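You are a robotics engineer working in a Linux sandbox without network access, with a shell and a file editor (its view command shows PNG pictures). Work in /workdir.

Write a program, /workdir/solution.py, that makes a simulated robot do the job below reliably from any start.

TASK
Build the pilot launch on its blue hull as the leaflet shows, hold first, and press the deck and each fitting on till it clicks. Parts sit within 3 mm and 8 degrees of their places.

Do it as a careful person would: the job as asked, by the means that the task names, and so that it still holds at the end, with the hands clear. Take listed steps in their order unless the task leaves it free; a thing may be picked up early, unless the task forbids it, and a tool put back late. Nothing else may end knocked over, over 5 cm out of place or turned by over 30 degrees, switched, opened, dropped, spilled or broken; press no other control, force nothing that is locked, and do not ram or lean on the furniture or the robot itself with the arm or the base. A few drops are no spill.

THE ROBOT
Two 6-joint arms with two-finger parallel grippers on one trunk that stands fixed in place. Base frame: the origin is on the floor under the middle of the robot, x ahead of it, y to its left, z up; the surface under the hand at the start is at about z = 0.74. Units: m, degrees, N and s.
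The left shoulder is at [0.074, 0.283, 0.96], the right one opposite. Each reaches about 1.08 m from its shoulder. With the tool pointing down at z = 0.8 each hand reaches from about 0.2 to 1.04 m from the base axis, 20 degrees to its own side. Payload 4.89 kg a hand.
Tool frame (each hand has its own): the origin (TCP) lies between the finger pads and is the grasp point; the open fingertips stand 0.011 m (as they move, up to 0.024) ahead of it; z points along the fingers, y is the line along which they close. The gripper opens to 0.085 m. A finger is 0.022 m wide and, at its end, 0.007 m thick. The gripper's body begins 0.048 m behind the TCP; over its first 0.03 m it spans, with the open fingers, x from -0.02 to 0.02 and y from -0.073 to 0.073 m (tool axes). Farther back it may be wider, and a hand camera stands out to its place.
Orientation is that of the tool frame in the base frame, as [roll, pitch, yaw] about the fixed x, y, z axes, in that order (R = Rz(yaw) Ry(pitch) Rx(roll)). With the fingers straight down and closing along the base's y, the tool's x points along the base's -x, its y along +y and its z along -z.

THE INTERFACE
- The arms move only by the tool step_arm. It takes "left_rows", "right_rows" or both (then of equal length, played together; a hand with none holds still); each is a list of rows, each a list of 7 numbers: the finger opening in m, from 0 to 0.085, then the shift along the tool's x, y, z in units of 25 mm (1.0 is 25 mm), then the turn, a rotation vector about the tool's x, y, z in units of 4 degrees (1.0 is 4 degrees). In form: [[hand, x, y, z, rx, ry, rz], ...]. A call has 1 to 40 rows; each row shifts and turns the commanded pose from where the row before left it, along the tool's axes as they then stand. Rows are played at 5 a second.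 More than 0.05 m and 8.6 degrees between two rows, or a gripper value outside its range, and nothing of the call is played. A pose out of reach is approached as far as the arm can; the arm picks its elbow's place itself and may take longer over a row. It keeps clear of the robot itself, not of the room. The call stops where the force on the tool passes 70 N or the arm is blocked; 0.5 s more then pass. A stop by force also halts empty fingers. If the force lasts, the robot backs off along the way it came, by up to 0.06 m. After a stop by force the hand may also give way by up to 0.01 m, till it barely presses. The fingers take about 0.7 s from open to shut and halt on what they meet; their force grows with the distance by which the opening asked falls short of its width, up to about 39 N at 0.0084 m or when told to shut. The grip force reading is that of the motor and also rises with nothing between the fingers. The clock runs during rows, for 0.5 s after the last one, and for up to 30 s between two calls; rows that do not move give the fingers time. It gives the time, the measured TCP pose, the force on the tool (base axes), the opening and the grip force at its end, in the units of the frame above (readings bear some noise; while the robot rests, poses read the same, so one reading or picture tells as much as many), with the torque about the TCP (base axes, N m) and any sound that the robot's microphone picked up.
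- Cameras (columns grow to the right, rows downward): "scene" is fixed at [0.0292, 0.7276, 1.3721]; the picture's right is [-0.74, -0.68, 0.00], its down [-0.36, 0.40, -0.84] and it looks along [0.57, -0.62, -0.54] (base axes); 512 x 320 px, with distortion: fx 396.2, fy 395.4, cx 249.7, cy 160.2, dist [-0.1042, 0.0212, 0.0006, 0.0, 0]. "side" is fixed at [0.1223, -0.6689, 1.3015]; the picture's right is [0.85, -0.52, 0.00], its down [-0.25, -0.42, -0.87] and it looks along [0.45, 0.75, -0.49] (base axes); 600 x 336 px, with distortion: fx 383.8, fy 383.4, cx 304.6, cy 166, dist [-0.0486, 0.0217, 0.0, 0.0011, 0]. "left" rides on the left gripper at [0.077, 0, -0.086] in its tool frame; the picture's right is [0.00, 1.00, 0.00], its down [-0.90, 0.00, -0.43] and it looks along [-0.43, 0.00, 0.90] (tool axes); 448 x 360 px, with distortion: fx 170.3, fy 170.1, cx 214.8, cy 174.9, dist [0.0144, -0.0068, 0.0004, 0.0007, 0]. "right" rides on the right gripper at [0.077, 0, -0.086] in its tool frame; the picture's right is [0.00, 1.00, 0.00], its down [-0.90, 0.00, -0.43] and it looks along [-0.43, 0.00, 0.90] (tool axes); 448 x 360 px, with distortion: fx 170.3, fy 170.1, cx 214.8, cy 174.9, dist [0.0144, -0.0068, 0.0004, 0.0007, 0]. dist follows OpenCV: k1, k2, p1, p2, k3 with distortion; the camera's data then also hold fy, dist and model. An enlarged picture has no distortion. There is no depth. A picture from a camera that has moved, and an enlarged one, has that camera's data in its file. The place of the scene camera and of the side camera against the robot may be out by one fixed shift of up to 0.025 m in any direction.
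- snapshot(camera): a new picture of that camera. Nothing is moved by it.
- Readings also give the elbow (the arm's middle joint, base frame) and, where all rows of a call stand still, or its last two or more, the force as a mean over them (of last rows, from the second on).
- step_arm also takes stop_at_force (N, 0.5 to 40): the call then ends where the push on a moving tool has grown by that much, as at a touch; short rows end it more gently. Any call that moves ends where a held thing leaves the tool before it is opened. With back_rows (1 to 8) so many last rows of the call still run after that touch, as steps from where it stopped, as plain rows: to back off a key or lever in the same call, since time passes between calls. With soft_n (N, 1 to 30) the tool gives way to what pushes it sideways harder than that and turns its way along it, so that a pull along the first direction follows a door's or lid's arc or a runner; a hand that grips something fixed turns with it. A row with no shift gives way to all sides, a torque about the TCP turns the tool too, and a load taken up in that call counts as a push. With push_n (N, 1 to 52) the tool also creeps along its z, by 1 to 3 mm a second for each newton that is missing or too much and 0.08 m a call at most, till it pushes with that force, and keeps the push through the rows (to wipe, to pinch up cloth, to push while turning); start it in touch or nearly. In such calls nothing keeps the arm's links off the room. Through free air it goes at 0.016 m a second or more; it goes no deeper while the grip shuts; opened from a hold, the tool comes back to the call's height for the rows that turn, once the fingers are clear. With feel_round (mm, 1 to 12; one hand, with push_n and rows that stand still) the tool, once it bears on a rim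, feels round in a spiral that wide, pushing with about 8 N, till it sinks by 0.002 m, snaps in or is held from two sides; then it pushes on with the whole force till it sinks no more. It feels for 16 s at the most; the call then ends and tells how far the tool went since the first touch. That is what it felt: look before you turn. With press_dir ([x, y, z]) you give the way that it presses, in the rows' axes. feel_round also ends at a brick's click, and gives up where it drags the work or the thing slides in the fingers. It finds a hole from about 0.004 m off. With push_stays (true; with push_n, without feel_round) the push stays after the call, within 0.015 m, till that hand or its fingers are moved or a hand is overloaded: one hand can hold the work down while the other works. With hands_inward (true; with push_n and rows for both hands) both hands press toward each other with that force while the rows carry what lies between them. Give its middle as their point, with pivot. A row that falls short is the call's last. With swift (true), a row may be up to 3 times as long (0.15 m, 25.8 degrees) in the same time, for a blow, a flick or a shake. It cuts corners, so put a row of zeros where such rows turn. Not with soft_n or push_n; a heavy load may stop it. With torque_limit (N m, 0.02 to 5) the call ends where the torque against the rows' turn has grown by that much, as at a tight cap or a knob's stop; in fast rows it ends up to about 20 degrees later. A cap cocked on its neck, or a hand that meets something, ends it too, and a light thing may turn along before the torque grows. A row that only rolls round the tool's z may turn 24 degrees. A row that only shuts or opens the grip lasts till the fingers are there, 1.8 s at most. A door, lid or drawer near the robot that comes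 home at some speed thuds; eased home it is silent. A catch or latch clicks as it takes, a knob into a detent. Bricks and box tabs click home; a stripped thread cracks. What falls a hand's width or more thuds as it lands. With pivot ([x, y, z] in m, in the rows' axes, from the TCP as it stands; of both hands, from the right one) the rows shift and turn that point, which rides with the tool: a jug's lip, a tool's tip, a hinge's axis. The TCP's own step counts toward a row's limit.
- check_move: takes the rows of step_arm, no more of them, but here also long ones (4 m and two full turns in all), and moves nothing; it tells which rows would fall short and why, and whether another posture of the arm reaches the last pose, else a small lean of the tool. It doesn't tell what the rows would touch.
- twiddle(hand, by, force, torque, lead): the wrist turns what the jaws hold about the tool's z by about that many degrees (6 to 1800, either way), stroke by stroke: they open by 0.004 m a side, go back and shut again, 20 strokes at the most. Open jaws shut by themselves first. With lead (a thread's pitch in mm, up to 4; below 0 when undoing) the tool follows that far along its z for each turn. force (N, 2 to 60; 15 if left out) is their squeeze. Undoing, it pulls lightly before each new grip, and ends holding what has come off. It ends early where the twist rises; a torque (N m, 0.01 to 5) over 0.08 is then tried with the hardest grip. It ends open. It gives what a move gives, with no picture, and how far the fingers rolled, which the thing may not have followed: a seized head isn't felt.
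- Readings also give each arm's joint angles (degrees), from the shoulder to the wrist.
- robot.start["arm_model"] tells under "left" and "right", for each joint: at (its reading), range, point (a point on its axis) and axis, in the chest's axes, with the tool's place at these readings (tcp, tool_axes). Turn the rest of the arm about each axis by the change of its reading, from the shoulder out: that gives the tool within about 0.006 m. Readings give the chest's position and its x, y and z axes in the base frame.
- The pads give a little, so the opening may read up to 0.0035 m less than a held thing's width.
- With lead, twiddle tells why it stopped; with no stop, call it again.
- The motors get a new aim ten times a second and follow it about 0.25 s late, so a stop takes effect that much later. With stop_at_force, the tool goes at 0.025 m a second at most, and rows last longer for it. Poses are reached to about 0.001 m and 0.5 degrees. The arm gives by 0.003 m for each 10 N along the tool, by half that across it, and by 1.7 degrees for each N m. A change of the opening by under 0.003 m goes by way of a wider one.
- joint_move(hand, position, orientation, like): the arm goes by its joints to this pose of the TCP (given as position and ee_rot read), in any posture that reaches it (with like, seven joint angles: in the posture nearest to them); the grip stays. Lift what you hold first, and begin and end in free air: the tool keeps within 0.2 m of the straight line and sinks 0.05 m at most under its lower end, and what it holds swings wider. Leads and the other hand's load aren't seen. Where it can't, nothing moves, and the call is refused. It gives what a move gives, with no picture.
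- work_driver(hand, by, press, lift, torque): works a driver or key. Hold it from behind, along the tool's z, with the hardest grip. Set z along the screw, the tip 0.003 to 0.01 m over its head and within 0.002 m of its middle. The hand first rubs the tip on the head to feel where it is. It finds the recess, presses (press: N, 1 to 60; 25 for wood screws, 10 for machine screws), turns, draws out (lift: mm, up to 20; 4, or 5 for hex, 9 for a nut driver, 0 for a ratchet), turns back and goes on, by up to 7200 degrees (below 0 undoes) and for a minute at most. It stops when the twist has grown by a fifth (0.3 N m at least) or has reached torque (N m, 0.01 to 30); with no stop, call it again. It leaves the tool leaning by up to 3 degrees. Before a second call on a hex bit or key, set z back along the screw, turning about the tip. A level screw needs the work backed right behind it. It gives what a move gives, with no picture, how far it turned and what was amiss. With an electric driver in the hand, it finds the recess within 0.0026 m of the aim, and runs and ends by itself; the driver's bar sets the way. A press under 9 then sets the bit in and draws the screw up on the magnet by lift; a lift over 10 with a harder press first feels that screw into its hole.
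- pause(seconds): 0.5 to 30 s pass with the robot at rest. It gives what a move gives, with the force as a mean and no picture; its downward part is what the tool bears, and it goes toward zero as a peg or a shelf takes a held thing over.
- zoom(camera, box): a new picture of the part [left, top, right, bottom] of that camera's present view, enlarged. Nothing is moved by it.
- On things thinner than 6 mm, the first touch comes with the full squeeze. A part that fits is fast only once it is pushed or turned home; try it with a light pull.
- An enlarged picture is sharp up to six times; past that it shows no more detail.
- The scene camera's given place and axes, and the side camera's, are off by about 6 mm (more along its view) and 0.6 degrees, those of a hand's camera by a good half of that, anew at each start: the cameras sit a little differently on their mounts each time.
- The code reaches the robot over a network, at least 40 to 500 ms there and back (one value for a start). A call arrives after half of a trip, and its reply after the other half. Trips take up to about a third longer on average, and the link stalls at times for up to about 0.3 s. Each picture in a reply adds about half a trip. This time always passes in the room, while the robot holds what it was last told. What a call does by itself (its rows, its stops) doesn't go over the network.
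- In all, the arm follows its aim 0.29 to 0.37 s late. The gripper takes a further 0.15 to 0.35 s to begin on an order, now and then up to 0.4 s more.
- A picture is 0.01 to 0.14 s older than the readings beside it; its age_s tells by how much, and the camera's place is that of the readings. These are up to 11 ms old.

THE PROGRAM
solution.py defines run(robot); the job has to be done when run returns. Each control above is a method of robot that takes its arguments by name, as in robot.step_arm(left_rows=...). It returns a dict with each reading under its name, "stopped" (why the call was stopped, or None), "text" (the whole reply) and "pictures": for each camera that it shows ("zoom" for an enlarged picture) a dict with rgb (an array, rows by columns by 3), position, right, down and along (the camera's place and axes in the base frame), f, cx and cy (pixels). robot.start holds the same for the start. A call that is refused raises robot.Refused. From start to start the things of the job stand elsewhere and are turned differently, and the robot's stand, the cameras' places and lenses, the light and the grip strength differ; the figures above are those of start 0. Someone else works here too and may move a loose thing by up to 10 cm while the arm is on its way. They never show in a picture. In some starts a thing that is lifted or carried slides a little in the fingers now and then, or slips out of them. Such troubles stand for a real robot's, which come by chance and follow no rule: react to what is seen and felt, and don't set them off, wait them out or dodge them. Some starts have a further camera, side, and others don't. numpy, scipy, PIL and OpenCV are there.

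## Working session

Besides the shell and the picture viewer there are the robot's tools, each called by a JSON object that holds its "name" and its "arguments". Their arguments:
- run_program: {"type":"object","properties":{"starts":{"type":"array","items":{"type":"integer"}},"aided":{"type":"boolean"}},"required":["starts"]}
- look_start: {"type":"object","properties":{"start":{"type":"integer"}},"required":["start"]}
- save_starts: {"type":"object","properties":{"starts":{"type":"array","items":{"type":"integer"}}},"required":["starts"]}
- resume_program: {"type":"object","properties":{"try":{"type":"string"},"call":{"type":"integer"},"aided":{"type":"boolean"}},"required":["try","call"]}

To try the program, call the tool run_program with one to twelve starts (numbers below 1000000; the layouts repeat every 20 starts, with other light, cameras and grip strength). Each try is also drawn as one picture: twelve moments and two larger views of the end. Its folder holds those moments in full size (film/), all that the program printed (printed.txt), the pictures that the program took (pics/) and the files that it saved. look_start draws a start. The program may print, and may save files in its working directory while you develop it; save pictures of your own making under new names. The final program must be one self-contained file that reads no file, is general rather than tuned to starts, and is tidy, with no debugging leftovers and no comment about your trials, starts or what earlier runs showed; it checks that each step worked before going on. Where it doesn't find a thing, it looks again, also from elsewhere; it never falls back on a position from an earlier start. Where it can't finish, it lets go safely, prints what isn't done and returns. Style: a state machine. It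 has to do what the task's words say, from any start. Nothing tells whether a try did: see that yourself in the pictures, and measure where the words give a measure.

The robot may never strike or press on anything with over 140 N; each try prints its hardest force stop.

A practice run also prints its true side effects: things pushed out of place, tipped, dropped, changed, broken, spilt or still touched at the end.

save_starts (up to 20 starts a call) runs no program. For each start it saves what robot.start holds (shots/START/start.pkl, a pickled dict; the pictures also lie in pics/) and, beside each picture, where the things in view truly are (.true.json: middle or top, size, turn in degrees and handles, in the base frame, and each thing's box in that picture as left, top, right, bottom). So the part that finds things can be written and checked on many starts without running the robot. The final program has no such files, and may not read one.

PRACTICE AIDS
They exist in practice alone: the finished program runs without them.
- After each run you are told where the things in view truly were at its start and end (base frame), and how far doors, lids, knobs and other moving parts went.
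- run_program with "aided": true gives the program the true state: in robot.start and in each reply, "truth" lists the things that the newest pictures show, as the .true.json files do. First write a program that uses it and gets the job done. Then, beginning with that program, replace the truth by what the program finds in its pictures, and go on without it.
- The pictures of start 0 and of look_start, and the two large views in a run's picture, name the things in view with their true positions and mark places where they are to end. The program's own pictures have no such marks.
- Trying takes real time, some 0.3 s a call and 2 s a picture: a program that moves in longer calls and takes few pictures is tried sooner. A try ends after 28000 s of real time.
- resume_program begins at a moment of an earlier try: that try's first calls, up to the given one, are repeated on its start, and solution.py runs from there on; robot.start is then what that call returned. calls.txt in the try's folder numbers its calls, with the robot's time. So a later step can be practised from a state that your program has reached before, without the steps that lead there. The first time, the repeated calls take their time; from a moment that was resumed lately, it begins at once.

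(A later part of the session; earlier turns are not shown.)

```bash
cd /workdir && cat src/h_find.py src/i_fit.py
```

```text
# ---------------------------------------------------------------- finding parts

@dataclass(eq=False)
class Thing:
    """A part where it was last seen, and how much it looked like its kind."""
    kind: Kind
    frame: np.ndarray
    likeness: float = 1.0

    @property
    def middle(self):
        return carry(self.frame, self.kind.shape.middle)


@lru_cache(maxsize=4000)
def template(shape, direction):
    """Points of the shape and of a ring round it as seen from this direction, with their tones and weights."""
    direction = unit(np.array(direction, float))
    index = shape.face(shape.middle + 0.3 * direction)
    tones = shape.skin_owner[index]
    tones = np.array([TONE_NUMBER[solid.tone] for solid in shape.solids])[tones]
    chosen, weights = [], []
    for tone in np.unique(tones):
        members = index[tones == tone]
        members = members[np.linspace(0, len(members) - 1, min(len(members), 45)).astype(int)]
        facing = shape.skin_normal[members] @ direction
        chosen.append(members)
        weights.append(facing * (np.sum(tones == tone) * facing.mean()) ** 0.75 / facing.sum())
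    chosen, weights = np.concatenate(chosen), np.concatenate(weights)
    axes = np.linalg.svd(direction[None])[2][1:]
    flat = (shape.corners - shape.middle) @ axes.T
    border = flat[ConvexHull(flat).vertices]
    border = np.vstack([border, border[:1]])
    run = np.concatenate([[0], np.cumsum(np.linalg.norm(np.diff(border, axis=0), axis=1))])
    ring = np.column_stack([np.interp(np.linspace(0, run[-1], 36, endpoint=False), run, b) for b in border.T])
    ring += 3.5 * MM * unit(np.roll(ring, -1, 0) - np.roll(ring, 1, 0)) @ np.array([[0, -1.0], [1.0, 0]])
    points = np.vstack([shape.skin[chosen], shape.middle + ring @ axes]).astype(np.float32)
    tones = [TONE_NUMBER[shape.solids[owner].tone] for owner in shape.skin_owner[chosen]] + [0] * len(ring)
    return points, np.array(tones, np.uint8), (weights / weights.sum()).astype(np.float32)


def breadth(shape, rotation):
    return np.sqrt(np.prod(np.ptp(shape.corners @ rotation[:2].T, axis=0)))


class Colours:
    """The tones in one view, and which of its pixels are screened by things known."""

    def __init__(self, view, tint):
        self.view = view
        self.numbers = palette_numbers(view.rgb, tint)
        screened = np.zeros(self.numbers.shape, np.uint8)
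        for shape, frame in view.screens:
            for solid in shape.solids:
                corners = carry(frame, solid.corners)
                if ((corners - view.eye) @ view.frame[:3, 2]).min() > 0.01:
                    cv2.fillConvexPoly(screened, cv2.convexHull(view.project(corners).astype(np.int32)), 1)
        self.open = screened == 0
        self.open[[0, -1]] = self.open[:, [0, -1]] = False

    def tone(self, name):
        return TONE_TABLE[TONE_NUMBER[name]][self.numbers] / np.float32(255)

    def likeness(self, shape, rotation, places, ring_weight=1.0):
        """How much the picture looks like the shape, so turned, with its middle at each of these places."""
        view = self.view
        direction = unit(view.eye - places.mean(0)) @ rotation
        points, tones, weights = template(shape, tuple(np.round(direction * 9).astype(int).tolist()))
        axes = view.frame[:3, :3]
        local = (((places - view.eye) @ axes).astype(np.float32)[:, None]
                 + ((points - shape.middle) @ (rotation.T @ axes)).astype(np.float32))
        scale = np.float32(view.f) / np.maximum(local[..., 2], np.float32(0.01))
        columns = (local[..., 0] * scale + np.float32(view.centre[0] + 0.5)).astype(int).clip(0, view.size[0] - 1)
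        rows = (local[..., 1] * scale + np.float32(view.centre[1] + 0.5)).astype(int).clip(0, view.size[1] - 1)
        shown = self.open[rows, columns]
        match = TONE_TABLE[tones, self.numbers[rows, columns]] * shown / np.float32(255)
        count = len(weights)
        seen = shown[:, :count] @ weights
        body = match[:, :count] @ weights / np.maximum(seen, 0.75)
        ring = (match[:, count:].sum(1) + 2) / (shown[:, count:].sum(1) + 4)
        return body * ring ** ring_weight

    def blots(self, shape, rest, level, most):
        """Pixels round which there is a blot with the shape's size and share of tones."""
        view = self.view
        per_metre = view.f / ((view.on_level(view.size / 2, level) - view.eye) @ view.frame[:3, 2])
        width = 0.3 * breadth(shape, rest) * per_metre
        step = max(1, int(width / 2.5))
        numbers, shown = self.numbers[::step, ::step], self.open[::step, ::step]
        _, tones, weights = template(shape, tuple(np.round(rest[2] * 9).astype(int).tolist()))
        shares = np.bincount(tones[:len(weights)], weights)
        maps = {tone: TONE_TABLE[tone][numbers] * shown / np.float32(255) for tone in np.flatnonzero(shares)}
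        near = [cv2.GaussianBlur(image, (0, 0), width / step) for image in maps.values()]
        blot = sum(shares[tone] * np.tanh(image / shares[tone]) for tone, image in zip(maps, near))
        blot -= 0.6 * cv2.GaussianBlur(np.max(list(maps.values()), 0), (0, 0), 2.5 * width / step)
        rows, columns = np.nonzero((blot == ndimage.maximum_filter(blot, 5)) & (blot > 0.14))
        return np.column_stack([columns, rows])[np.argsort(-blot[rows, columns])[:most]] * step

    def best_pose(self, kind, rest, place):
        """The pose near this place of the middle, resting as given, that looks most like the picture."""
        shape = kind.shape
        upright = rest[2, 2] > 0.9
        period = kind.period if upright else 360
        yaws = np.arange(0, period, 10 if shape.radius > 0.06 else 15) if period else [0]
        step, swing = max(breadth(shape, rest) / 8, shape.radius / 8, 2.5 * MM), 6
        for half in (3, 2, 1, 1):
            grid = np.indices((2 * half + 1, 2 * half + 1, 1)).reshape(3, -1).T - (half, half, 0)
            places = place + step * grid
            scores = np.array([self.likeness(shape, turn([0, 0, yaw]) @ rest, places) for yaw in yaws])
            i, j = np.unravel_index(scores.argmax(), scores.shape)
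            yaw, place, step = yaws[i], places[j], step / 2
            if scores[i, j] < 0.2:
                break
            yaws, swing = (yaw + np.array([0, -swing, swing]) if period else [0]), swing / 2
        rotation = turn([0, 0, yaw]) @ rest
        return Thing(kind, pose(place - rotation @ shape.middle, rotation), float(scores[i, j]))

    def candidates(self, kind, floor, rests=(np.eye(3),)):
        found = []
        for rest in rests:
            level = floor - ((kind.shape.corners - kind.shape.middle) @ rest[2]).min()
            for pixel in self.blots(kind.shape, rest, level, 3 + len(kind.seats)):
                found.append(self.best_pose(kind, rest, self.view.on_level(pixel, level)))
        return found


def overlap(a, b):
    """Whether the middle of one thing lies within the other."""
    for one, other in ((a, b), (b, a)):
        shape = one.kind.shape
        local = carry(inverse(one.frame), other.middle) - shape.middle
        if (np.abs(local) < (shape.high - shape.low) / 2 + 4 * MM)[:2].all() and abs(local[2]) < 0.04:
            return True
    return False


def sort_out(candidates, wanted, least=0.3):
    """The likeliest things that don't overlap, no more of each kind than is wanted."""
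    wanted, chosen = list(wanted), []
    for thing in sorted(candidates, key=lambda thing: -thing.likeness * thing.kind.shape.radius ** 0.1):
        if thing.likeness > least and thing.kind in wanted and not any(overlap(thing, other) for other in chosen):
            wanted.remove(thing.kind)
            chosen.append(thing)
    return chosen


def carries(thing, other):
    """Whether the other stands on this thing, on something that this thing carries, or is this thing."""
    shape, foot = thing.kind.shape, carry(inverse(thing.frame), other.frame[:3, 3])
    return foot[2] > -MM and ((shape.low < foot) & (foot < shape.high))[:2].all()


# ---------------------------------------------------------------- measuring a part closely

@dataclass
class Match:
    """A pose, the share of its outline that lies on edges of the picture, and that outline's length in mm."""
    frame: np.ndarray
    met: float = 0.0
    length: float = 0.0

    @property
    def support(self):
        return (self.met - 0.4) * self.length


def surroundings(shape, frame, margin):
    return carry(frame, box_corners(shape.low - margin, shape.high + margin))


def pixels_per_mm(view, shape, frame):
    return MM * view.f / np.linalg.norm(view.eye - carry(frame, shape.middle))


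def turned_about(frame, point, vector):
    return pose(point, turn(vector)) @ pose(-point) @ frame


def scan_edges(view, shape, frames, shifts):
    """Of these poses, each moved by each shift, the one whose outline runs best along the picture's edges."""
    across, down = (cv2.Sobel(view.smooth, -1, dx, 1 - dx, ksize=1) / 2 for dx in (1, 0))
    grain = np.dstack([(a * b).sum(2) for a, b in ((across, across), (across, down), (down, down))])
    grain = cv2.GaussianBlur(grain / (grain[..., :1] + grain[..., 2:] + 0.03 ** 2), (0, 0),
                             0.25 * pixels_per_mm(view, shape, frames[0]))
    best, found = -1, frames[0]
    for frame in frames:
        points, _, normals, lengths = view.outline(shape, frame)
        if len(points) < 8:
            continue
        points, (nx, ny), lengths = (part[..., ::1 + len(points) // 160] for part in (points.T, normals.T, lengths))
        pixels = view.project(points.T + shifts[:, None]).astype(np.float32)
        weights = np.column_stack([nx * nx, 2 * nx * ny, ny * ny]) * (lengths / lengths.sum())[:, None]
        scores = (cv2.remap(grain, pixels, None, cv2.INTER_LINEAR) * weights).sum((1, 2))
        if scores.max() > best:
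            best, found = scores.max(), shifted(frame, shifts[scores.argmax()])
    return found


def fit_edges(view, shape, frame, pivot, spread):
    """Moves the shape about the pivot's axes, within the spread, till its outline lies on the picture's edges."""
    total, spread, held = np.zeros(6), np.array(spread, float) + 1e-7, inverse(pivot) @ frame
    per_mm = pixels_per_mm(view, shape, frame)
    for reach in (0.9, 0.6, 0.4, 0.3, 0.3):
        moved = pivot @ twist(total)
        points, pulls, offsets, clear, lengths = view.measure(shape, moved @ held, max(reach * per_mm, 1.2))
        if len(points) < 8:
            return Match(frame)
        total += robust_step(leverage(points, pulls, moved), offsets, clear * lengths / 10,
                             max(0.7 * reach * per_mm, 1), spread, total)
    met = np.average((np.abs(offsets) < max(0.4 * per_mm, 1)) * np.minimum(2 * clear, 1), weights=lengths)
    return Match(pivot @ twist(total) @ held, met, lengths.sum() / per_mm)


def fit_standing(view, kind, frame, reach):
    """Place and yaw of a part that rests on a level floor, no point of it farther than reach from the frame's."""
    shape, steps = kind.shape, np.arange(-reach, reach + 1e-9, 0.7 * MM)
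    middle, has_yaw = carry(frame, shape.middle), kind.period or frame[2, 2] < 0.9
    frames = [turned_about(frame, middle, UP * np.degrees(step / shape.radius)) for step in (steps if has_yaw else [0])]
    frame = scan_edges(view, shape, frames, np.array([(x, y, 0) for x in steps for y in steps]))
    return fit_edges(view, shape, frame, pose(carry(frame, shape.middle)), (0.002, 0.002, 0, 0, 0, 4 * bool(has_yaw)))


def pinpoint(view, tint, thing):
    """The thing as a close view shows it near where it was last seen, its ends told apart; None if it is gone."""
    kind, colours = thing.kind, Colours(view, tint)
    seeds = [thing.frame, colours.best_pose(kind, thing.frame[:3, :3], thing.middle).frame]
    match = max((fit_standing(view, kind, seed, 0.006) for seed in seeds), key=lambda match: match.met)
    if kind.period == 360:
        other = turned_about(match.frame, carry(match.frame, kind.shape.solids[0].corners.mean(0)), 180 * UP)
        match = max(match, fit_standing(view, kind, other, 0.002), key=lambda match: match.support)
    likeness = colours.likeness(kind.shape, match.frame[:3, :3], carry(match.frame, [kind.shape.middle]), 0)[0]
    return Thing(kind, match.frame) if likeness > 0.3 and match.met > 0.4 else None


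def fit_held(view, kind, frame):
    """Pose of a part between the fingers, where it can slide down the pads and swing about the line of closing."""
    shape, pads = kind.shape, view.tool @ pose((0, 0, 0.012))
    swings = np.arange(-12, 12.1, np.degrees(0.7 * MM / shape.radius))
    frames = [turned_about(frame, pads[:3, 3], pads[:3, 1] * swing) for swing in swings]
    seed = scan_edges(view, shape, frames, np.outer(np.arange(-1.5, 12, 0.5) * MM, -UP))
    match = fit_edges(view, shape, seed, pads, (0.00005, 0.0003, 0.001, 0.5, 2, 0.5 * bool(kind.period)))
    swing = turn_of(match.frame[:3, :3] @ frame[:3, :3].T) @ pads[:3, 1]
    if abs(np.radians(swing)) * shape.radius < 2 * MM:
        swing = 0.0
    frame = turned_about(frame, pads[:3, 3], pads[:3, 1] * swing)
    slide = (carry(match.frame, shape.middle) - carry(frame, shape.middle))[2]
    return Match(shifted(frame, slide * UP), match.met, match.length)
```

```bash
cd /workdir && cat src/j_room.py src/k_plan.py
```

```text
# ---------------------------------------------------------------- room to move

LEAFLET = Shape([Solid([(x, y, z) for x, z in ((-2, 0), (182, 265), (190, 265), (190, 0)) for y in (-222, 222)],
                       "white")], spacing=3)


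def spot_leaflet(pictures, hull):
    """Pose of the leaflet from its lower edge on the table behind the hull, or None."""
    cell = 0.004
    xs, ys = hull[0, 3] + np.arange(0, 0.4, cell), hull[1, 3] + np.arange(-0.5, 0.5, cell)
    grid = np.stack([*np.meshgrid(xs, ys, indexing="ij"), np.full((len(xs), len(ys)), TABLE)], -1)
    covered, seen = np.zeros((2, len(xs), len(ys)), np.float32)
    for colours in pictures:
        pixels = colours.view.project(grid).astype(np.float32)
        covered += cv2.remap((1 - 2 * colours.tone("wood")) * colours.open, pixels, None, cv2.INTER_LINEAR)
        seen += cv2.remap(colours.open.astype(np.float32), pixels, None, cv2.INTER_LINEAR)
    covered /= np.maximum(seen, 1)
    patch = np.stack(np.meshgrid(np.arange(-26, 27) * cell, np.arange(-68, 69) * cell, indexing="ij"), -1)
    best, found = 0.3, None
    for yaw in range(-20, 21):
        x, y = np.moveaxis(patch @ turn([0, 0, yaw])[:2, :2], -1, 0)
        edge = (abs(x) < 0.016) * (abs(y) < 0.26) * np.where((x > 0) & (abs(y) < 0.22), 1, -1)
        match = cv2.filter2D(covered, -1, (edge / abs(edge).sum()).astype(np.float32), borderType=cv2.BORDER_CONSTANT)
        i, j = np.unravel_index(match.argmax(), match.shape)
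        if match[i, j] > best:
            best, found = match[i, j], pose(grid[i, j], yaw=yaw)
    return found


@lru_cache(maxsize=None)
def cloud(shape):
    """Points all over a shape; the hull's hold is left open."""
    points = np.vstack([shape.skin, shape.edges[:, :3]])
    if shape is HULL:
        points = points[(np.abs(points[:, :2]) > (0.097, 0.041)).any(1)]
    return points


@lru_cache(maxsize=20)
def hand_cloud(gap_mm):
    points = np.vstack([part for solid in gripper_shape(gap_mm).solids
                        for part in (solid.edge_samples(3 * MM)[:, :3], solid.skin_samples(6 * MM)[0])])
    return points[(points[:, 2] > -0.13) | (np.arange(len(points)) % 5 == 0)]


class Relief:
    """The heights of all that stands on the table, widened by a few margins."""
    CELL, CORNER, SIZE = 0.002, np.array([0.1, -0.9]), np.array([650, 900])
    MARGINS = (1, 2, 4, 7)

    def __init__(self, bodies):
        points = np.vstack([carry(frame, cloud(shape)) for shape, frame in bodies])
        heights = np.full(self.SIZE, TABLE, np.float32)
        np.maximum.at(heights, self.cells(points), points[:, 2])
        self.layers = [cv2.dilate(heights, cv2.getStructuringElement(cv2.MORPH_ELLIPSE, (2 * margin + 1,) * 2))
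                       for margin in self.MARGINS]

    def cells(self, points):
        return tuple(((points[:, :2] - self.CORNER) / self.CELL).astype(int).clip(0, self.SIZE - 1).T)

    def headroom(self, points):
        """How far these points are above everything, for each of the margins."""
        cells = self.cells(points)
        return np.array([(points[:, 2] - layer[cells]).min() for layer in self.layers])

    def safe_height(self, arm, tool, load):
        """The least height of this tool pose at which the hand, its load and the forearm pass over everything."""
        hand = hand_cloud(round(max(arm.gap, arm.opening) / MM))
        points = np.vstack([carry(tool, hand), carry(tool, load), arm.forearm(tool)])
        return tool[2, 3] - (points[:, 2] - self.layers[-1][self.cells(points)]).min() + 0.018

    def raised(self, arm, tool, load):
        return shifted(tool, UP * max(0, self.safe_height(arm, tool, load) - tool[2, 3]))

    def route(self, arm, target, load, stride):
        """Poses that rise, cross over everything as low as is safe and come down on the target; None if none do."""
        routes = []
        for pull in (0, 0.12, 0.24):
            crossing = [arm.aim, *arm.path([target], stride)]
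            if pull:
                halfway = crossing[len(crossing) // 2]
                inward = unit((arm.rest[:3, 3] - halfway[:3, 3]) * (1, 1, 0))
                crossing = [arm.aim, *arm.path([shifted(halfway, pull * inward), target], stride)]
            need = np.array([max(self.safe_height(arm, tool, load), tool[2, 3]) for tool in crossing])
            rows_off = np.abs(np.subtract.outer(*[np.arange(len(need))] * 2))
            heights = (need - 0.02 * (rows_off - 1).clip(0)).max(1)
            crossing = [shifted(tool, UP * (height - tool[2, 3])) for tool, height in zip(crossing, heights)]
            if min(arm.slack(tool) for tool in crossing[1:]) > 0:
                routes.append((heights.max() + pull / 3, crossing))
                if heights.max() < max(heights[0], heights[-1], TABLE + 0.2) + 0.03:
                    break
        if not routes:
            return None
        crossing = min(routes, key=lambda route: route[0])[1]
        return [*arm.leg(arm.aim, crossing[0], stride), *crossing, crossing[-1], *arm.leg(crossing[-1], target, stride)]


# ---------------------------------------------------------------- choosing arm and grip

PICK_PLAY, RELEASE_PLAY = 0.010, 0.007
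NO_LOAD = np.zeros((0, 3))


@dataclass(eq=False)
class Plan:
    """Which arm takes a thing, the tool's pose in the thing's frame, and where the thing goes."""
    arm: Arm
    thing: Thing
    grip: Grip
    hold: np.ndarray
    goal: np.ndarray
    cost: float
    final: bool = True


def hold_of(grip, yaw, lean):
    """Tool pose in a part's frame, with the lowest corner of the fingertips at the grip's lower limit."""
    middle = (grip.low + grip.high) / 2
    beyond = (middle - grip.low - 11 * abs(np.sin(np.radians(lean)))) / np.cos(np.radians(lean))
    return tool_at((grip.x * MM, 0, middle * MM), yaw, lean) @ pose((0, 0, beyond * MM - fingertip(grip.width * MM)))


def hold_once_shut(hold, tool, frame):
    """The hold on a part that stood at this pose as the fingers shut; their pads centre and square it."""
    shift = carry(frame, hold[:3, 3]) - tool[:3, 3]
    shift -= tool[:3, 1] * (shift @ tool[:3, 1])
    return inverse(shifted(tool @ inverse(hold), shift)) @ tool


def alike(kind):
    """The turns about its own upright after which a part looks the same."""
    return [pose(yaw=yaw) for yaw in range(0, 360, kind.period or 15)]


def lookout(tool):
    """The pose from which the camera checks a place before the fingers go down to it."""
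    return shifted(tool @ pose((0, 0, -0.05)), 0.025 * UP)


def awkwardness(arm, tool, gap, relief):
    """What speaks against this tool pose: little reach, little room, a wrist far round; infinite if it can't be."""
    slack = min(arm.slack(tool), arm.slack(lookout(tool)))
    if slack < 0.006:
        return np.inf
    points = np.vstack([carry(tool, hand_cloud(round(gap / MM))), arm.forearm(tool)])
    room = (np.inf, 4, 2, 0.7, 0)[np.sum(relief.headroom(points) > 0.7 * MM)]
    across = max(0, -arm.side * tool[1, 3])
    return room + 80 * max(0, 0.04 - slack) + (arm.roll(tool) / 150) ** 2 + 3 * across


def pick_cost(arm, tool, grip, relief):
    cost = awkwardness(arm, tool, grip.width * MM + PICK_PLAY, relief)
    if cost < np.inf:
        foot = np.append(tool[:2, 3], TABLE + 0.005)
        sight = np.linspace(foot, carry(lookout(tool), CAMERA[:3, 3]), 40)
        distance, angle = apart(arm.tool, lookout(tool))
        cost += 3 * np.sum(relief.headroom(sight)[[0, 2]] < 0) + 0.5 * (distance > 0.03 or angle > 10)
    return cost


def best_plan(arms, thing, goals, relief, leans):
    """The least awkward way for one arm to take the thing and put it at one of the goals, or None."""
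    kind, best = thing.kind, None
    for lean in leans:
        for arm in arms:
            for number, grip in enumerate(kind.grips):
                for yaw in (grip.angle, grip.angle + 180)[:1 + (kind.period == 360)]:
                    cost = (lean / 16) ** 2 + abs(lean) / 12 + 1.5 * (number > 0)
                    if best and cost >= best.cost:
                        continue
                    hold = hold_of(grip, yaw, lean)
                    picks = [(pick_cost(arm, thing.frame @ spin @ hold, grip, relief), spin) for spin in alike(kind)]
                    extra, spin = min(picks, key=lambda pick: pick[0])
                    cost += extra
                    if cost >= (best.cost if best else np.inf):
                        continue
                    gap = grip.width * MM + RELEASE_PLAY
                    extra, goal = min(((awkwardness(arm, goal @ hold, gap, relief), goal) for goal in goals),
                                      key=lambda place: place[0])
                    if cost + extra < (best.cost if best else np.inf):
                        best = Plan(arm, thing, grip, spin @ hold, goal @ inverse(spin), cost + extra)
    return best


def plan_fitting(arms, thing, seat, relief):
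    return best_plan(arms, thing, [seat @ spin for spin in alike(thing.kind)], relief, (0, 10, -10, 20, -20))


def plan_pressing(arms, thing, relief):
    """The arm, tool pose and opening with which fingertips best press on a fitted part, or None."""
    x, gap, height = np.multiply(thing.kind.ledge or (0, 0, thing.kind.shape.high[2] / MM), MM)
    tools = [thing.frame @ tool_at((x, 0, height + fingertip(gap)), yaw) for yaw in (0, 180)]
    cost, arm, tool = min(((awkwardness(arm, shifted(tool, 0.004 * UP), gap, relief), arm, tool)
                           for arm in arms for tool in tools), key=lambda option: option[0])
    return (arm, tool, gap) if cost < np.inf else None


def free_spots(shape, relief, table, near):
    """Places within the known stretch of table, the roomiest and nearest first."""
    planes = ConvexHull(table).equations
    low, high = table.min(0), table.max(0)
    spots = np.mgrid[low[0]:high[0]:0.015, low[1]:high[1]:0.015, TABLE:TABLE + 1].reshape(3, -1).T
    spots = spots[(spots[:, :2] @ planes[:, :2].T + planes[:, 2]).max(1) < -0.015]
    room = ndimage.distance_transform_edt(relief.layers[1] < TABLE + MM)[relief.cells(spots)] * Relief.CELL
    cost = np.linalg.norm(spots[:, :2] - near, axis=1) - 8 * np.minimum(room, shape.radius + 0.05)
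    return spots[np.argsort(cost)]


def plan_relay(arms, thing, relief, table):
    """A way to stand the thing on a free spot that both arms reach well, or None."""
    shape = thing.kind.shape
    for spot in free_spots(shape, relief, table, arms[0].base[:2] * (1, 0) + (0.45, 0))[:60:10]:
        goals = [pose(spot, yaw=yaw) for yaw in range(0, 360, 30)]
        goals = [goal for goal in goals if relief.headroom(carry(goal, cloud(shape)))[-1] > -MM]
        plan = goals and best_plan(arms, thing, goals, relief, (0, 10, -10, 20, -20, 30, -30, 40, -40))
        if plan:
            plan.final = False
            return plan
    return None
```

```bash
cd /workdir && cat src/z_main.py
```

```text
# ---------------------------------------------------------------- the job

STATIONS = [(0.14, 0.12), (-0.15, 0.12), (-0.15, 0.36), (0.14, 0.36)]
HIGH_LOOKS = [(0.55, 0.10, 0.48), (0.70, 0.25, 0.42), (0.45, 0.30, 0.48)]
TRIES_PER_PART = 14
SEATED = 2.5 * MM


class Builder:
    """The state machine. Each state is a method that does one step, checks it and returns the next state."""

    def __init__(self, robot):
        self.robot = robot
        self.arms = [Arm(robot, hand) for hand in HANDS]
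        self.places = [(kind, pose(np.array(seat) * MM)) for kind in KIT for seat in sorted(kind.seats)]
        self.high_looks = list(HIGH_LOOKS)
        self.hull = self.leaflet = self.table = self.plan = self.trouble = None
        self.albums, self.wides, self.tiles = [], [], []
        self.sightings, self.loose, self.fitted = [], [], []
        self.to_search, self.to_press = [], []
        self.holding = False
        self.tries = self.clicks_before = self.latched_before = 0

    def run(self):
        state = self.find_hull
        while state:
            try:
                state = state()
            except self.robot.Refused as refusal:
                state = self.report if self.trouble else self.give_up(f"a call was refused ({refusal})")

    # What is known of the table and the boat

    def fixtures(self):
        return [(shape, frame) for shape, frame in ((HULL, self.hull), (LEAFLET, self.leaflet)) if frame is not None]

    def bodies(self, without=None):
        things = [thing for thing in self.loose + self.fitted if thing is not without]
        return self.fixtures() + [(thing.kind.shape, thing.frame) for thing in things]

    def bodies_near(self, thing):
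        """What may stand between the thing and a camera close over it."""
        return [(shape, frame) for shape, frame in self.bodies(thing)
                if np.linalg.norm(carry(frame, shape.middle) - thing.middle)
                < shape.radius + thing.kind.shape.radius + 0.03]

    def revise(self, gone=(), seen=()):
        """Strikes out and adds sightings, and settles anew which of them are the parts still to be fitted."""
        self.sightings = [thing for thing in self.sightings if thing not in gone] + list(seen)
        self.loose = sort_out(self.sightings, [kind for kind, _ in self.places[self.holding:]])

    def sightings_at(self, *things):
        return [other for other in self.sightings if any(overlap(thing, other) for thing in things)]

    def candidates(self, arm, view):
        colours = Colours(view, arm.tint)
        kinds = dict.fromkeys(kind for kind, _ in self.places)
        return [thing for kind in kinds for thing in colours.candidates(kind, TABLE) if thing.likeness > 0.3]

    def clicks(self):
        return sum(arm.clicks for arm in self.arms)

    def latched(self):
        """How many catches hold, going by the clicks and pops that were heard."""
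        return sum(arm.clicks - arm.pops for arm in self.arms)

    def open_catches(self):
        return sum(thing.kind.clicks for thing in self.fitted) - self.latched()

    def height_over_goal(self):
        return self.plan.arm.tool[2, 3] - (self.plan.goal @ self.plan.hold)[2, 3]

    def is_home(self):
        if self.plan.thing.kind.clicks:
            return self.latched() > self.latched_before and self.height_over_goal() < 3 * SEATED
        return self.height_over_goal() < SEATED and self.plan.arm.force[2] > 1

    def has_lost_part(self):
        arm = self.plan.arm
        return "left the tool" in str(arm.stopped) or arm.gap < 0.5 * self.plan.grip.width * MM

    # Moves that several states share

    def travel(self, arm, target, load=NO_LOAD):
        """Takes the hand over everything to the target, or to a safe height above it; tells whether it arrived."""
        for other in self.arms:
            if other is not arm and not self.park(other):
                return False
        relief = Relief(self.bodies())
        route = relief.route(arm, relief.raised(arm, target, load), load, 0.025 if len(load) else 0.04)
        return route is not None and arm.follow(route)

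    def park(self, arm):
        if apart(arm.tool, arm.rest)[0] < 0.03:
            return True
        route = Relief(self.bodies()).route(arm, arm.rest, NO_LOAD, 0.04) if self.fixtures() else None
        return arm.follow(route or arm.path([arm.rest], 0.04))

    def look_round(self, arm, middle):
        """Four overlapping pictures of the table round this point."""
        screens = self.fixtures() + [(thing.kind.shape, thing.frame) for thing in self.fitted]
        return [arm.look(middle + (x, y, 0) + box_corners((-0.11, -0.09, 0), (0.11, 0.09, 0)), screens)
                for x in (-0.075, 0.075) for y in (-0.06, 0.06)]

    def measure_standing(self, reach):
        arm, thing = self.plan.arm, self.plan.thing
        view = arm.look(surroundings(thing.kind.shape, thing.frame, 0.006))
        return fit_standing(view, thing.kind, thing.frame, reach)

    def come_down(self, arm, target, force):
        """Lowers the tool towards the target and a little beyond, ever more slowly, till it meets this force."""
        for height, stride in ((0.022, 0.005), (0.012, 0.0015)):
            if arm.tool[2, 3] - target[2, 3] > height + 0.002 and not arm.lower(target, [height], stride, force + 2):
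                return
        arm.lower(target, [0.009, -0.002], 0.0007, force)

    def ease_in(self, forces):
        """Bears down with one force after the other till the part is home; tells whether it is."""
        for force in forces:
            if self.is_home() or self.has_lost_part() or self.height_over_goal() < -2 * SEATED:
                break
            self.plan.arm.bear(force)
        return self.is_home()

    def let_go(self):
        plan, arm = self.plan, self.plan.arm
        if np.linalg.norm(arm.force) > 2:
            arm.bear(0.5)
        arm.set_fingers(plan.grip.width * MM + RELEASE_PLAY)
        arm.trim()
        arm.rise(plan.thing.kind.shape.high[2] + 0.02)
        self.holding = False

    def restart_search(self):
        self.to_search = [self.hull[:3, 3] + (x, side * y, 0) for side in (1, -1) for x, y in STATIONS]

    def give_up(self, trouble):
        self.trouble = trouble
        return self.put_back if self.holding else self.withdraw

    # States: finding hull and parts

    def find_hull(self):
        pictures = self.robot.start["pictures"]
        self.hull = spot_hull([View(pictures[arm.hand], arm.tool, arm.mount, [(gripper(arm.gap), arm.tool)])
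                               for arm in self.arms])
        return self.look_for_hull if self.hull is None else self.tour

    def look_for_hull(self):
        if not self.high_looks:
            return self.give_up("the hull wasn't found")
        (x, y, z), views, self.hull = self.high_looks.pop(0), [], None
        for arm, other in (self.arms, self.arms[::-1]):
            self.park(other)
            arm.move(stance(arm, np.array([x, arm.side * y, TABLE + z]), 0, 15))
            views.append(arm.look(box_corners((0.3, -0.8, TABLE), (1.2, 0.8, TABLE))))
        self.hull = spot_hull(views)
        return self.look_for_hull if self.hull is None else self.tour

    def tour(self):
        """Each hand takes pictures of the hull from all sides, and of its half of the table."""
        self.albums, self.wides, self.tiles = [], [], []
        for arm, other in (self.arms, self.arms[::-1]):
            if not self.park(other):
                return self.give_up(f"the {other.hand} arm is blocked")
            album, wides, mirror = [], [], np.array([1, arm.side, 1])
            for offset, yaw, lean in HULL_LOOKS:
                arm.move(stance(arm, self.hull[:3, 3] + mirror * offset, arm.side * yaw, lean))
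                album += [arm.look(carry(self.hull, end)) for end in HULL_ENDS]
            for station in STATIONS:
                middle = self.hull[:3, 3] + mirror * (*station, 0)
                arm.move(stance(arm, middle + mirror * (0, -0.04, 0.40), 90 * arm.side))
                wides.append(arm.look(middle + box_corners((-0.19, -0.16, 0), (0.19, 0.16, 0))))
                self.tiles += [(arm, view) for view in self.look_round(arm, middle)]
            arm.tint = wood_tint(wides)
            self.albums.append(album + wides)
            self.wides += [(arm, view) for view in wides]
        return self.measure_hull

    def measure_hull(self):
        hull, mounts, met = calibrate(self.albums, self.hull)
        if met < 0.6:
            return self.look_for_hull
        self.hull = hull
        for arm, mount in zip(self.arms, mounts):
            arm.mount = mount
        return self.survey

    def survey(self):
        for arm, view in self.wides + self.tiles:
            view.frame, view.screens[1:] = view.tool @ CAMERA @ arm.mount, self.fixtures()
        self.leaflet = spot_leaflet([Colours(view, arm.tint) for arm, view in self.wides], self.hull)
        for arm, view in self.tiles:
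            view.screens[1:] = self.fixtures()
            self.sightings += self.candidates(arm, view)
        self.revise()
        self.table = np.array([*carry(self.hull, HULL.corners)[:, :2], *[thing.middle[:2] for thing in self.loose]])
        self.restart_search()
        return self.choose

    def search(self):
        if not self.to_search:
            return self.give_up(f"the {self.places[0][0].name} wasn't found")
        middle = self.to_search.pop(0)
        arm = self.arms[int(middle[1] < 0)]
        arm.opening = OPEN
        if self.travel(arm, stance(arm, middle + (-0.04, 0, 0.40), 0)):
            self.revise(seen=[thing for view in self.look_round(arm, middle) for thing in self.candidates(arm, view)])
        return self.choose

    # States: taking a part

    def choose(self):
        if not self.places:
            return self.withdraw
        kind = self.places[0][0]
        things = [thing for thing in self.loose if thing.kind is kind]
        if not things:
            return self.search
        self.tries += 1
        if self.tries > TRIES_PER_PART:
            return self.give_up(f"the {kind.name} wouldn't go in place")
        for thing in sorted(things, key=lambda thing: carry(inverse(self.hull), thing.middle)[0]):
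            self.plan = self.plan_for(thing)
            if self.plan:
                return self.approach
        return self.give_up(f"the {kind.name} is out of reach")

    def plan_for(self, thing):
        relief = Relief(self.bodies(thing))
        return (plan_fitting(self.arms, thing, self.hull @ self.places[0][1], relief)
                or plan_relay(self.arms, thing, relief, self.table))

    def approach(self):
        """Goes over the part and looks whether, and exactly where, it is there."""
        arm, thing = self.plan.arm, self.plan.thing
        pick = thing.frame @ self.plan.hold
        arm.opening = self.plan.grip.width * MM + PICK_PLAY
        if not self.travel(arm, lookout(pick)):
            return self.choose
        view = arm.look(surroundings(thing.kind.shape, thing.frame, 0.015), self.bodies_near(thing))
        seen = pinpoint(view, arm.tint, thing)
        if seen is None:
            self.revise(gone=[other for other in self.sightings_at(thing) if other.kind is thing.kind])
            self.to_search.insert(0, np.append(thing.middle[:2], TABLE))
            return self.search
        self.revise(self.sightings_at(thing, seen), [seen])
        self.plan = self.plan_for(seen)
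        if not self.plan or self.plan.arm is not arm:
            return self.choose
        distance, angle = apart(pick, seen.frame @ self.plan.hold)
        return self.reach_down if distance < 0.012 and angle < 16 else self.choose

    def reach_down(self):
        """Brings the open fingers round the part and looks whether it stands between them."""
        plan, arm, thing = self.plan, self.plan.arm, self.plan.thing
        pick, clear = thing.frame @ plan.hold, thing.kind.shape.high[2] + 0.004
        arm.opening = plan.grip.width * MM + PICK_PLAY
        if arm.move(shifted(pick, clear * UP), 0.02) and arm.lower(pick, [clear - 0.005, 0], 0.004, 4):
            match = self.measure_standing(0.004)
            distance, angle = apart(match.frame @ plan.hold, arm.tool)
            if match.met > 0.42 and distance < 0.003 and angle < 5:
                thing.frame = match.frame
                return self.grasp
        arm.rise(clear + 0.01)
        return self.choose

    def grasp(self):
        plan, arm, thing = self.plan, self.plan.arm, self.plan.thing
        arm.set_fingers(0)
        if abs(arm.gap - plan.grip.width * MM) > 0.004:
            self.let_go()
            return self.choose
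        match = self.measure_standing(0.0015)
        plan.hold = hold_once_shut(plan.hold, arm.tool, match.frame if match.met > 0.5 else thing.frame)
        self.holding = True
        self.revise(gone=[thing])
        return self.carry_over

    def carry_over(self):
        plan = self.plan
        load = carry(inverse(plan.hold), cloud(plan.thing.kind.shape))
        arrived = self.travel(plan.arm, plan.goal @ plan.hold, load)
        if self.has_lost_part():
            return self.lose_part
        if arrived:
            return self.check_hold
        return self.put_back if plan.final else self.set_down

    def check_hold(self):
        """Looks how the part sits in the fingers after the journey."""
        plan, arm, kind = self.plan, self.plan.arm, self.plan.thing.kind
        frame = arm.tool @ inverse(plan.hold)
        match = fit_held(arm.look(surroundings(kind.shape, frame, 0.008)), kind, frame)
        if match.met > 0.45:
            plan.hold = inverse(match.frame) @ arm.tool
        elif plan.final:
            return self.put_back
        return self.insert if plan.final else self.set_down

    def put_back(self):
        """Takes the part back to where it stood, to be taken afresh."""
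        self.plan.goal, self.plan.final = self.plan.thing.frame, False
        self.tries += 2
        return self.carry_over

    def set_down(self):
        plan, arm = self.plan, self.plan.arm
        goal = plan.goal @ plan.hold
        if np.linalg.norm((goal - arm.tool)[:2, 3]) > 0.015:
            goal[:2, 3] = arm.tool[:2, 3]
        self.come_down(arm, goal, 2.5)
        thing = Thing(plan.thing.kind, goal @ inverse(plan.hold))
        self.let_go()
        self.revise(seen=[thing])
        return self.withdraw if self.trouble else self.choose

    def lose_part(self):
        arm = self.plan.arm
        self.holding = False
        self.to_search.insert(0, np.append(arm.tool[:2, 3], TABLE))
        arm.rise(0.04)
        return self.withdraw if self.trouble else self.search

    # States: fitting a part

    def insert(self):
        plan, arm = self.plan, self.plan.arm
        self.clicks_before, self.latched_before = self.clicks(), self.latched()
        self.come_down(arm, plan.goal @ plan.hold, 2.5)
        return self.after_pressing(np.linspace(3, 7, 12), self.feel_in)

    def feel_in(self):
        """Feels for the seat where the part has come down on its rim."""
        if self.height_over_goal() > SEATED:
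            self.plan.arm.feel_round(8)
        return self.after_pressing((4, 5, 6), self.reseat)

    def reseat(self):
        """Lets a part that is nearly home right itself on its seat, then takes it again and presses harder."""
        arm = self.plan.arm
        if self.height_over_goal() > 2 * SEATED:
            return self.back_off
        arm.bear(0.5)
        arm.set_fingers(self.plan.grip.width * MM + RELEASE_PLAY)
        arm.set_fingers(0)
        return self.after_pressing(np.linspace(3, 16, 14), self.back_off)

    def after_pressing(self, forces, otherwise):
        """Bears down with these forces at the most, and picks the state that follows."""
        if self.ease_in(forces) or (self.clicks() > self.clicks_before and self.height_over_goal() < SEATED):
            return self.release
        return self.lose_part if self.has_lost_part() else otherwise

    def back_off(self):
        self.plan.arm.trim()
        self.plan.arm.rise(0.02)
        return self.put_back

    def release(self):
        self.let_go()
        return self.book if self.plan.thing.kind.clicks else self.inspect

    def inspect(self):
        """Looks whether a part that doesn't click lies in its cradle."""
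        arm, thing = self.plan.arm, Thing(self.plan.thing.kind, self.plan.goal)
        yaw = tilt_and_yaw(arm.tool)[1]
        self.travel(arm, stance(arm, thing.middle + turn([0, 0, yaw]) @ (-0.035, 0, 0.18), yaw))
        match = fit_standing(arm.look(surroundings(thing.kind.shape, thing.frame, 0.01)), thing.kind, thing.frame, MM)
        return self.book if match.met > 0.35 else self.lose_part

    def book(self):
        """Counts the part as fitted, and notes what carries it in case a catch has popped."""
        last = Thing(self.plan.thing.kind, self.plan.goal)
        self.fitted.append(last)
        self.places.pop(0)
        self.tries = 0
        self.revise()
        self.restart_search()
        self.to_press = 2 * [thing for thing in self.fitted if thing.kind.clicks and carries(thing, last)]
        return self.check_catches

    def check_catches(self):
        return self.press_again if self.open_catches() > 0 and self.to_press else self.choose

    def press_again(self):
        """Presses with the fingertips on a part whose catch may have popped."""
        pressing = plan_pressing(self.arms, self.to_press.pop(0), Relief(self.bodies()))
        if pressing:
            arm, tool, arm.opening = pressing
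            if self.travel(arm, tool):
                self.come_down(arm, tool, 2.5)
                for force in np.linspace(3, 7, 8):
                    if self.open_catches() > 0:
                        arm.bear(force)
                arm.trim()
                arm.rise(0.03)
        return self.check_catches

    # States: the end

    def withdraw(self):
        for arm in self.arms:
            self.park(arm)
        return self.report

    def report(self):
        if self.places:
            print(f"Not done, as {self.trouble}:", ", ".join(kind.name for kind, _ in self.places))
        elif self.open_catches() > 0:
            print("Not done: every part is in place, but a catch has popped and wouldn't click again.")
        else:
            print("The pilot launch is built.")


def run(robot):
    Builder(robot).run()
```

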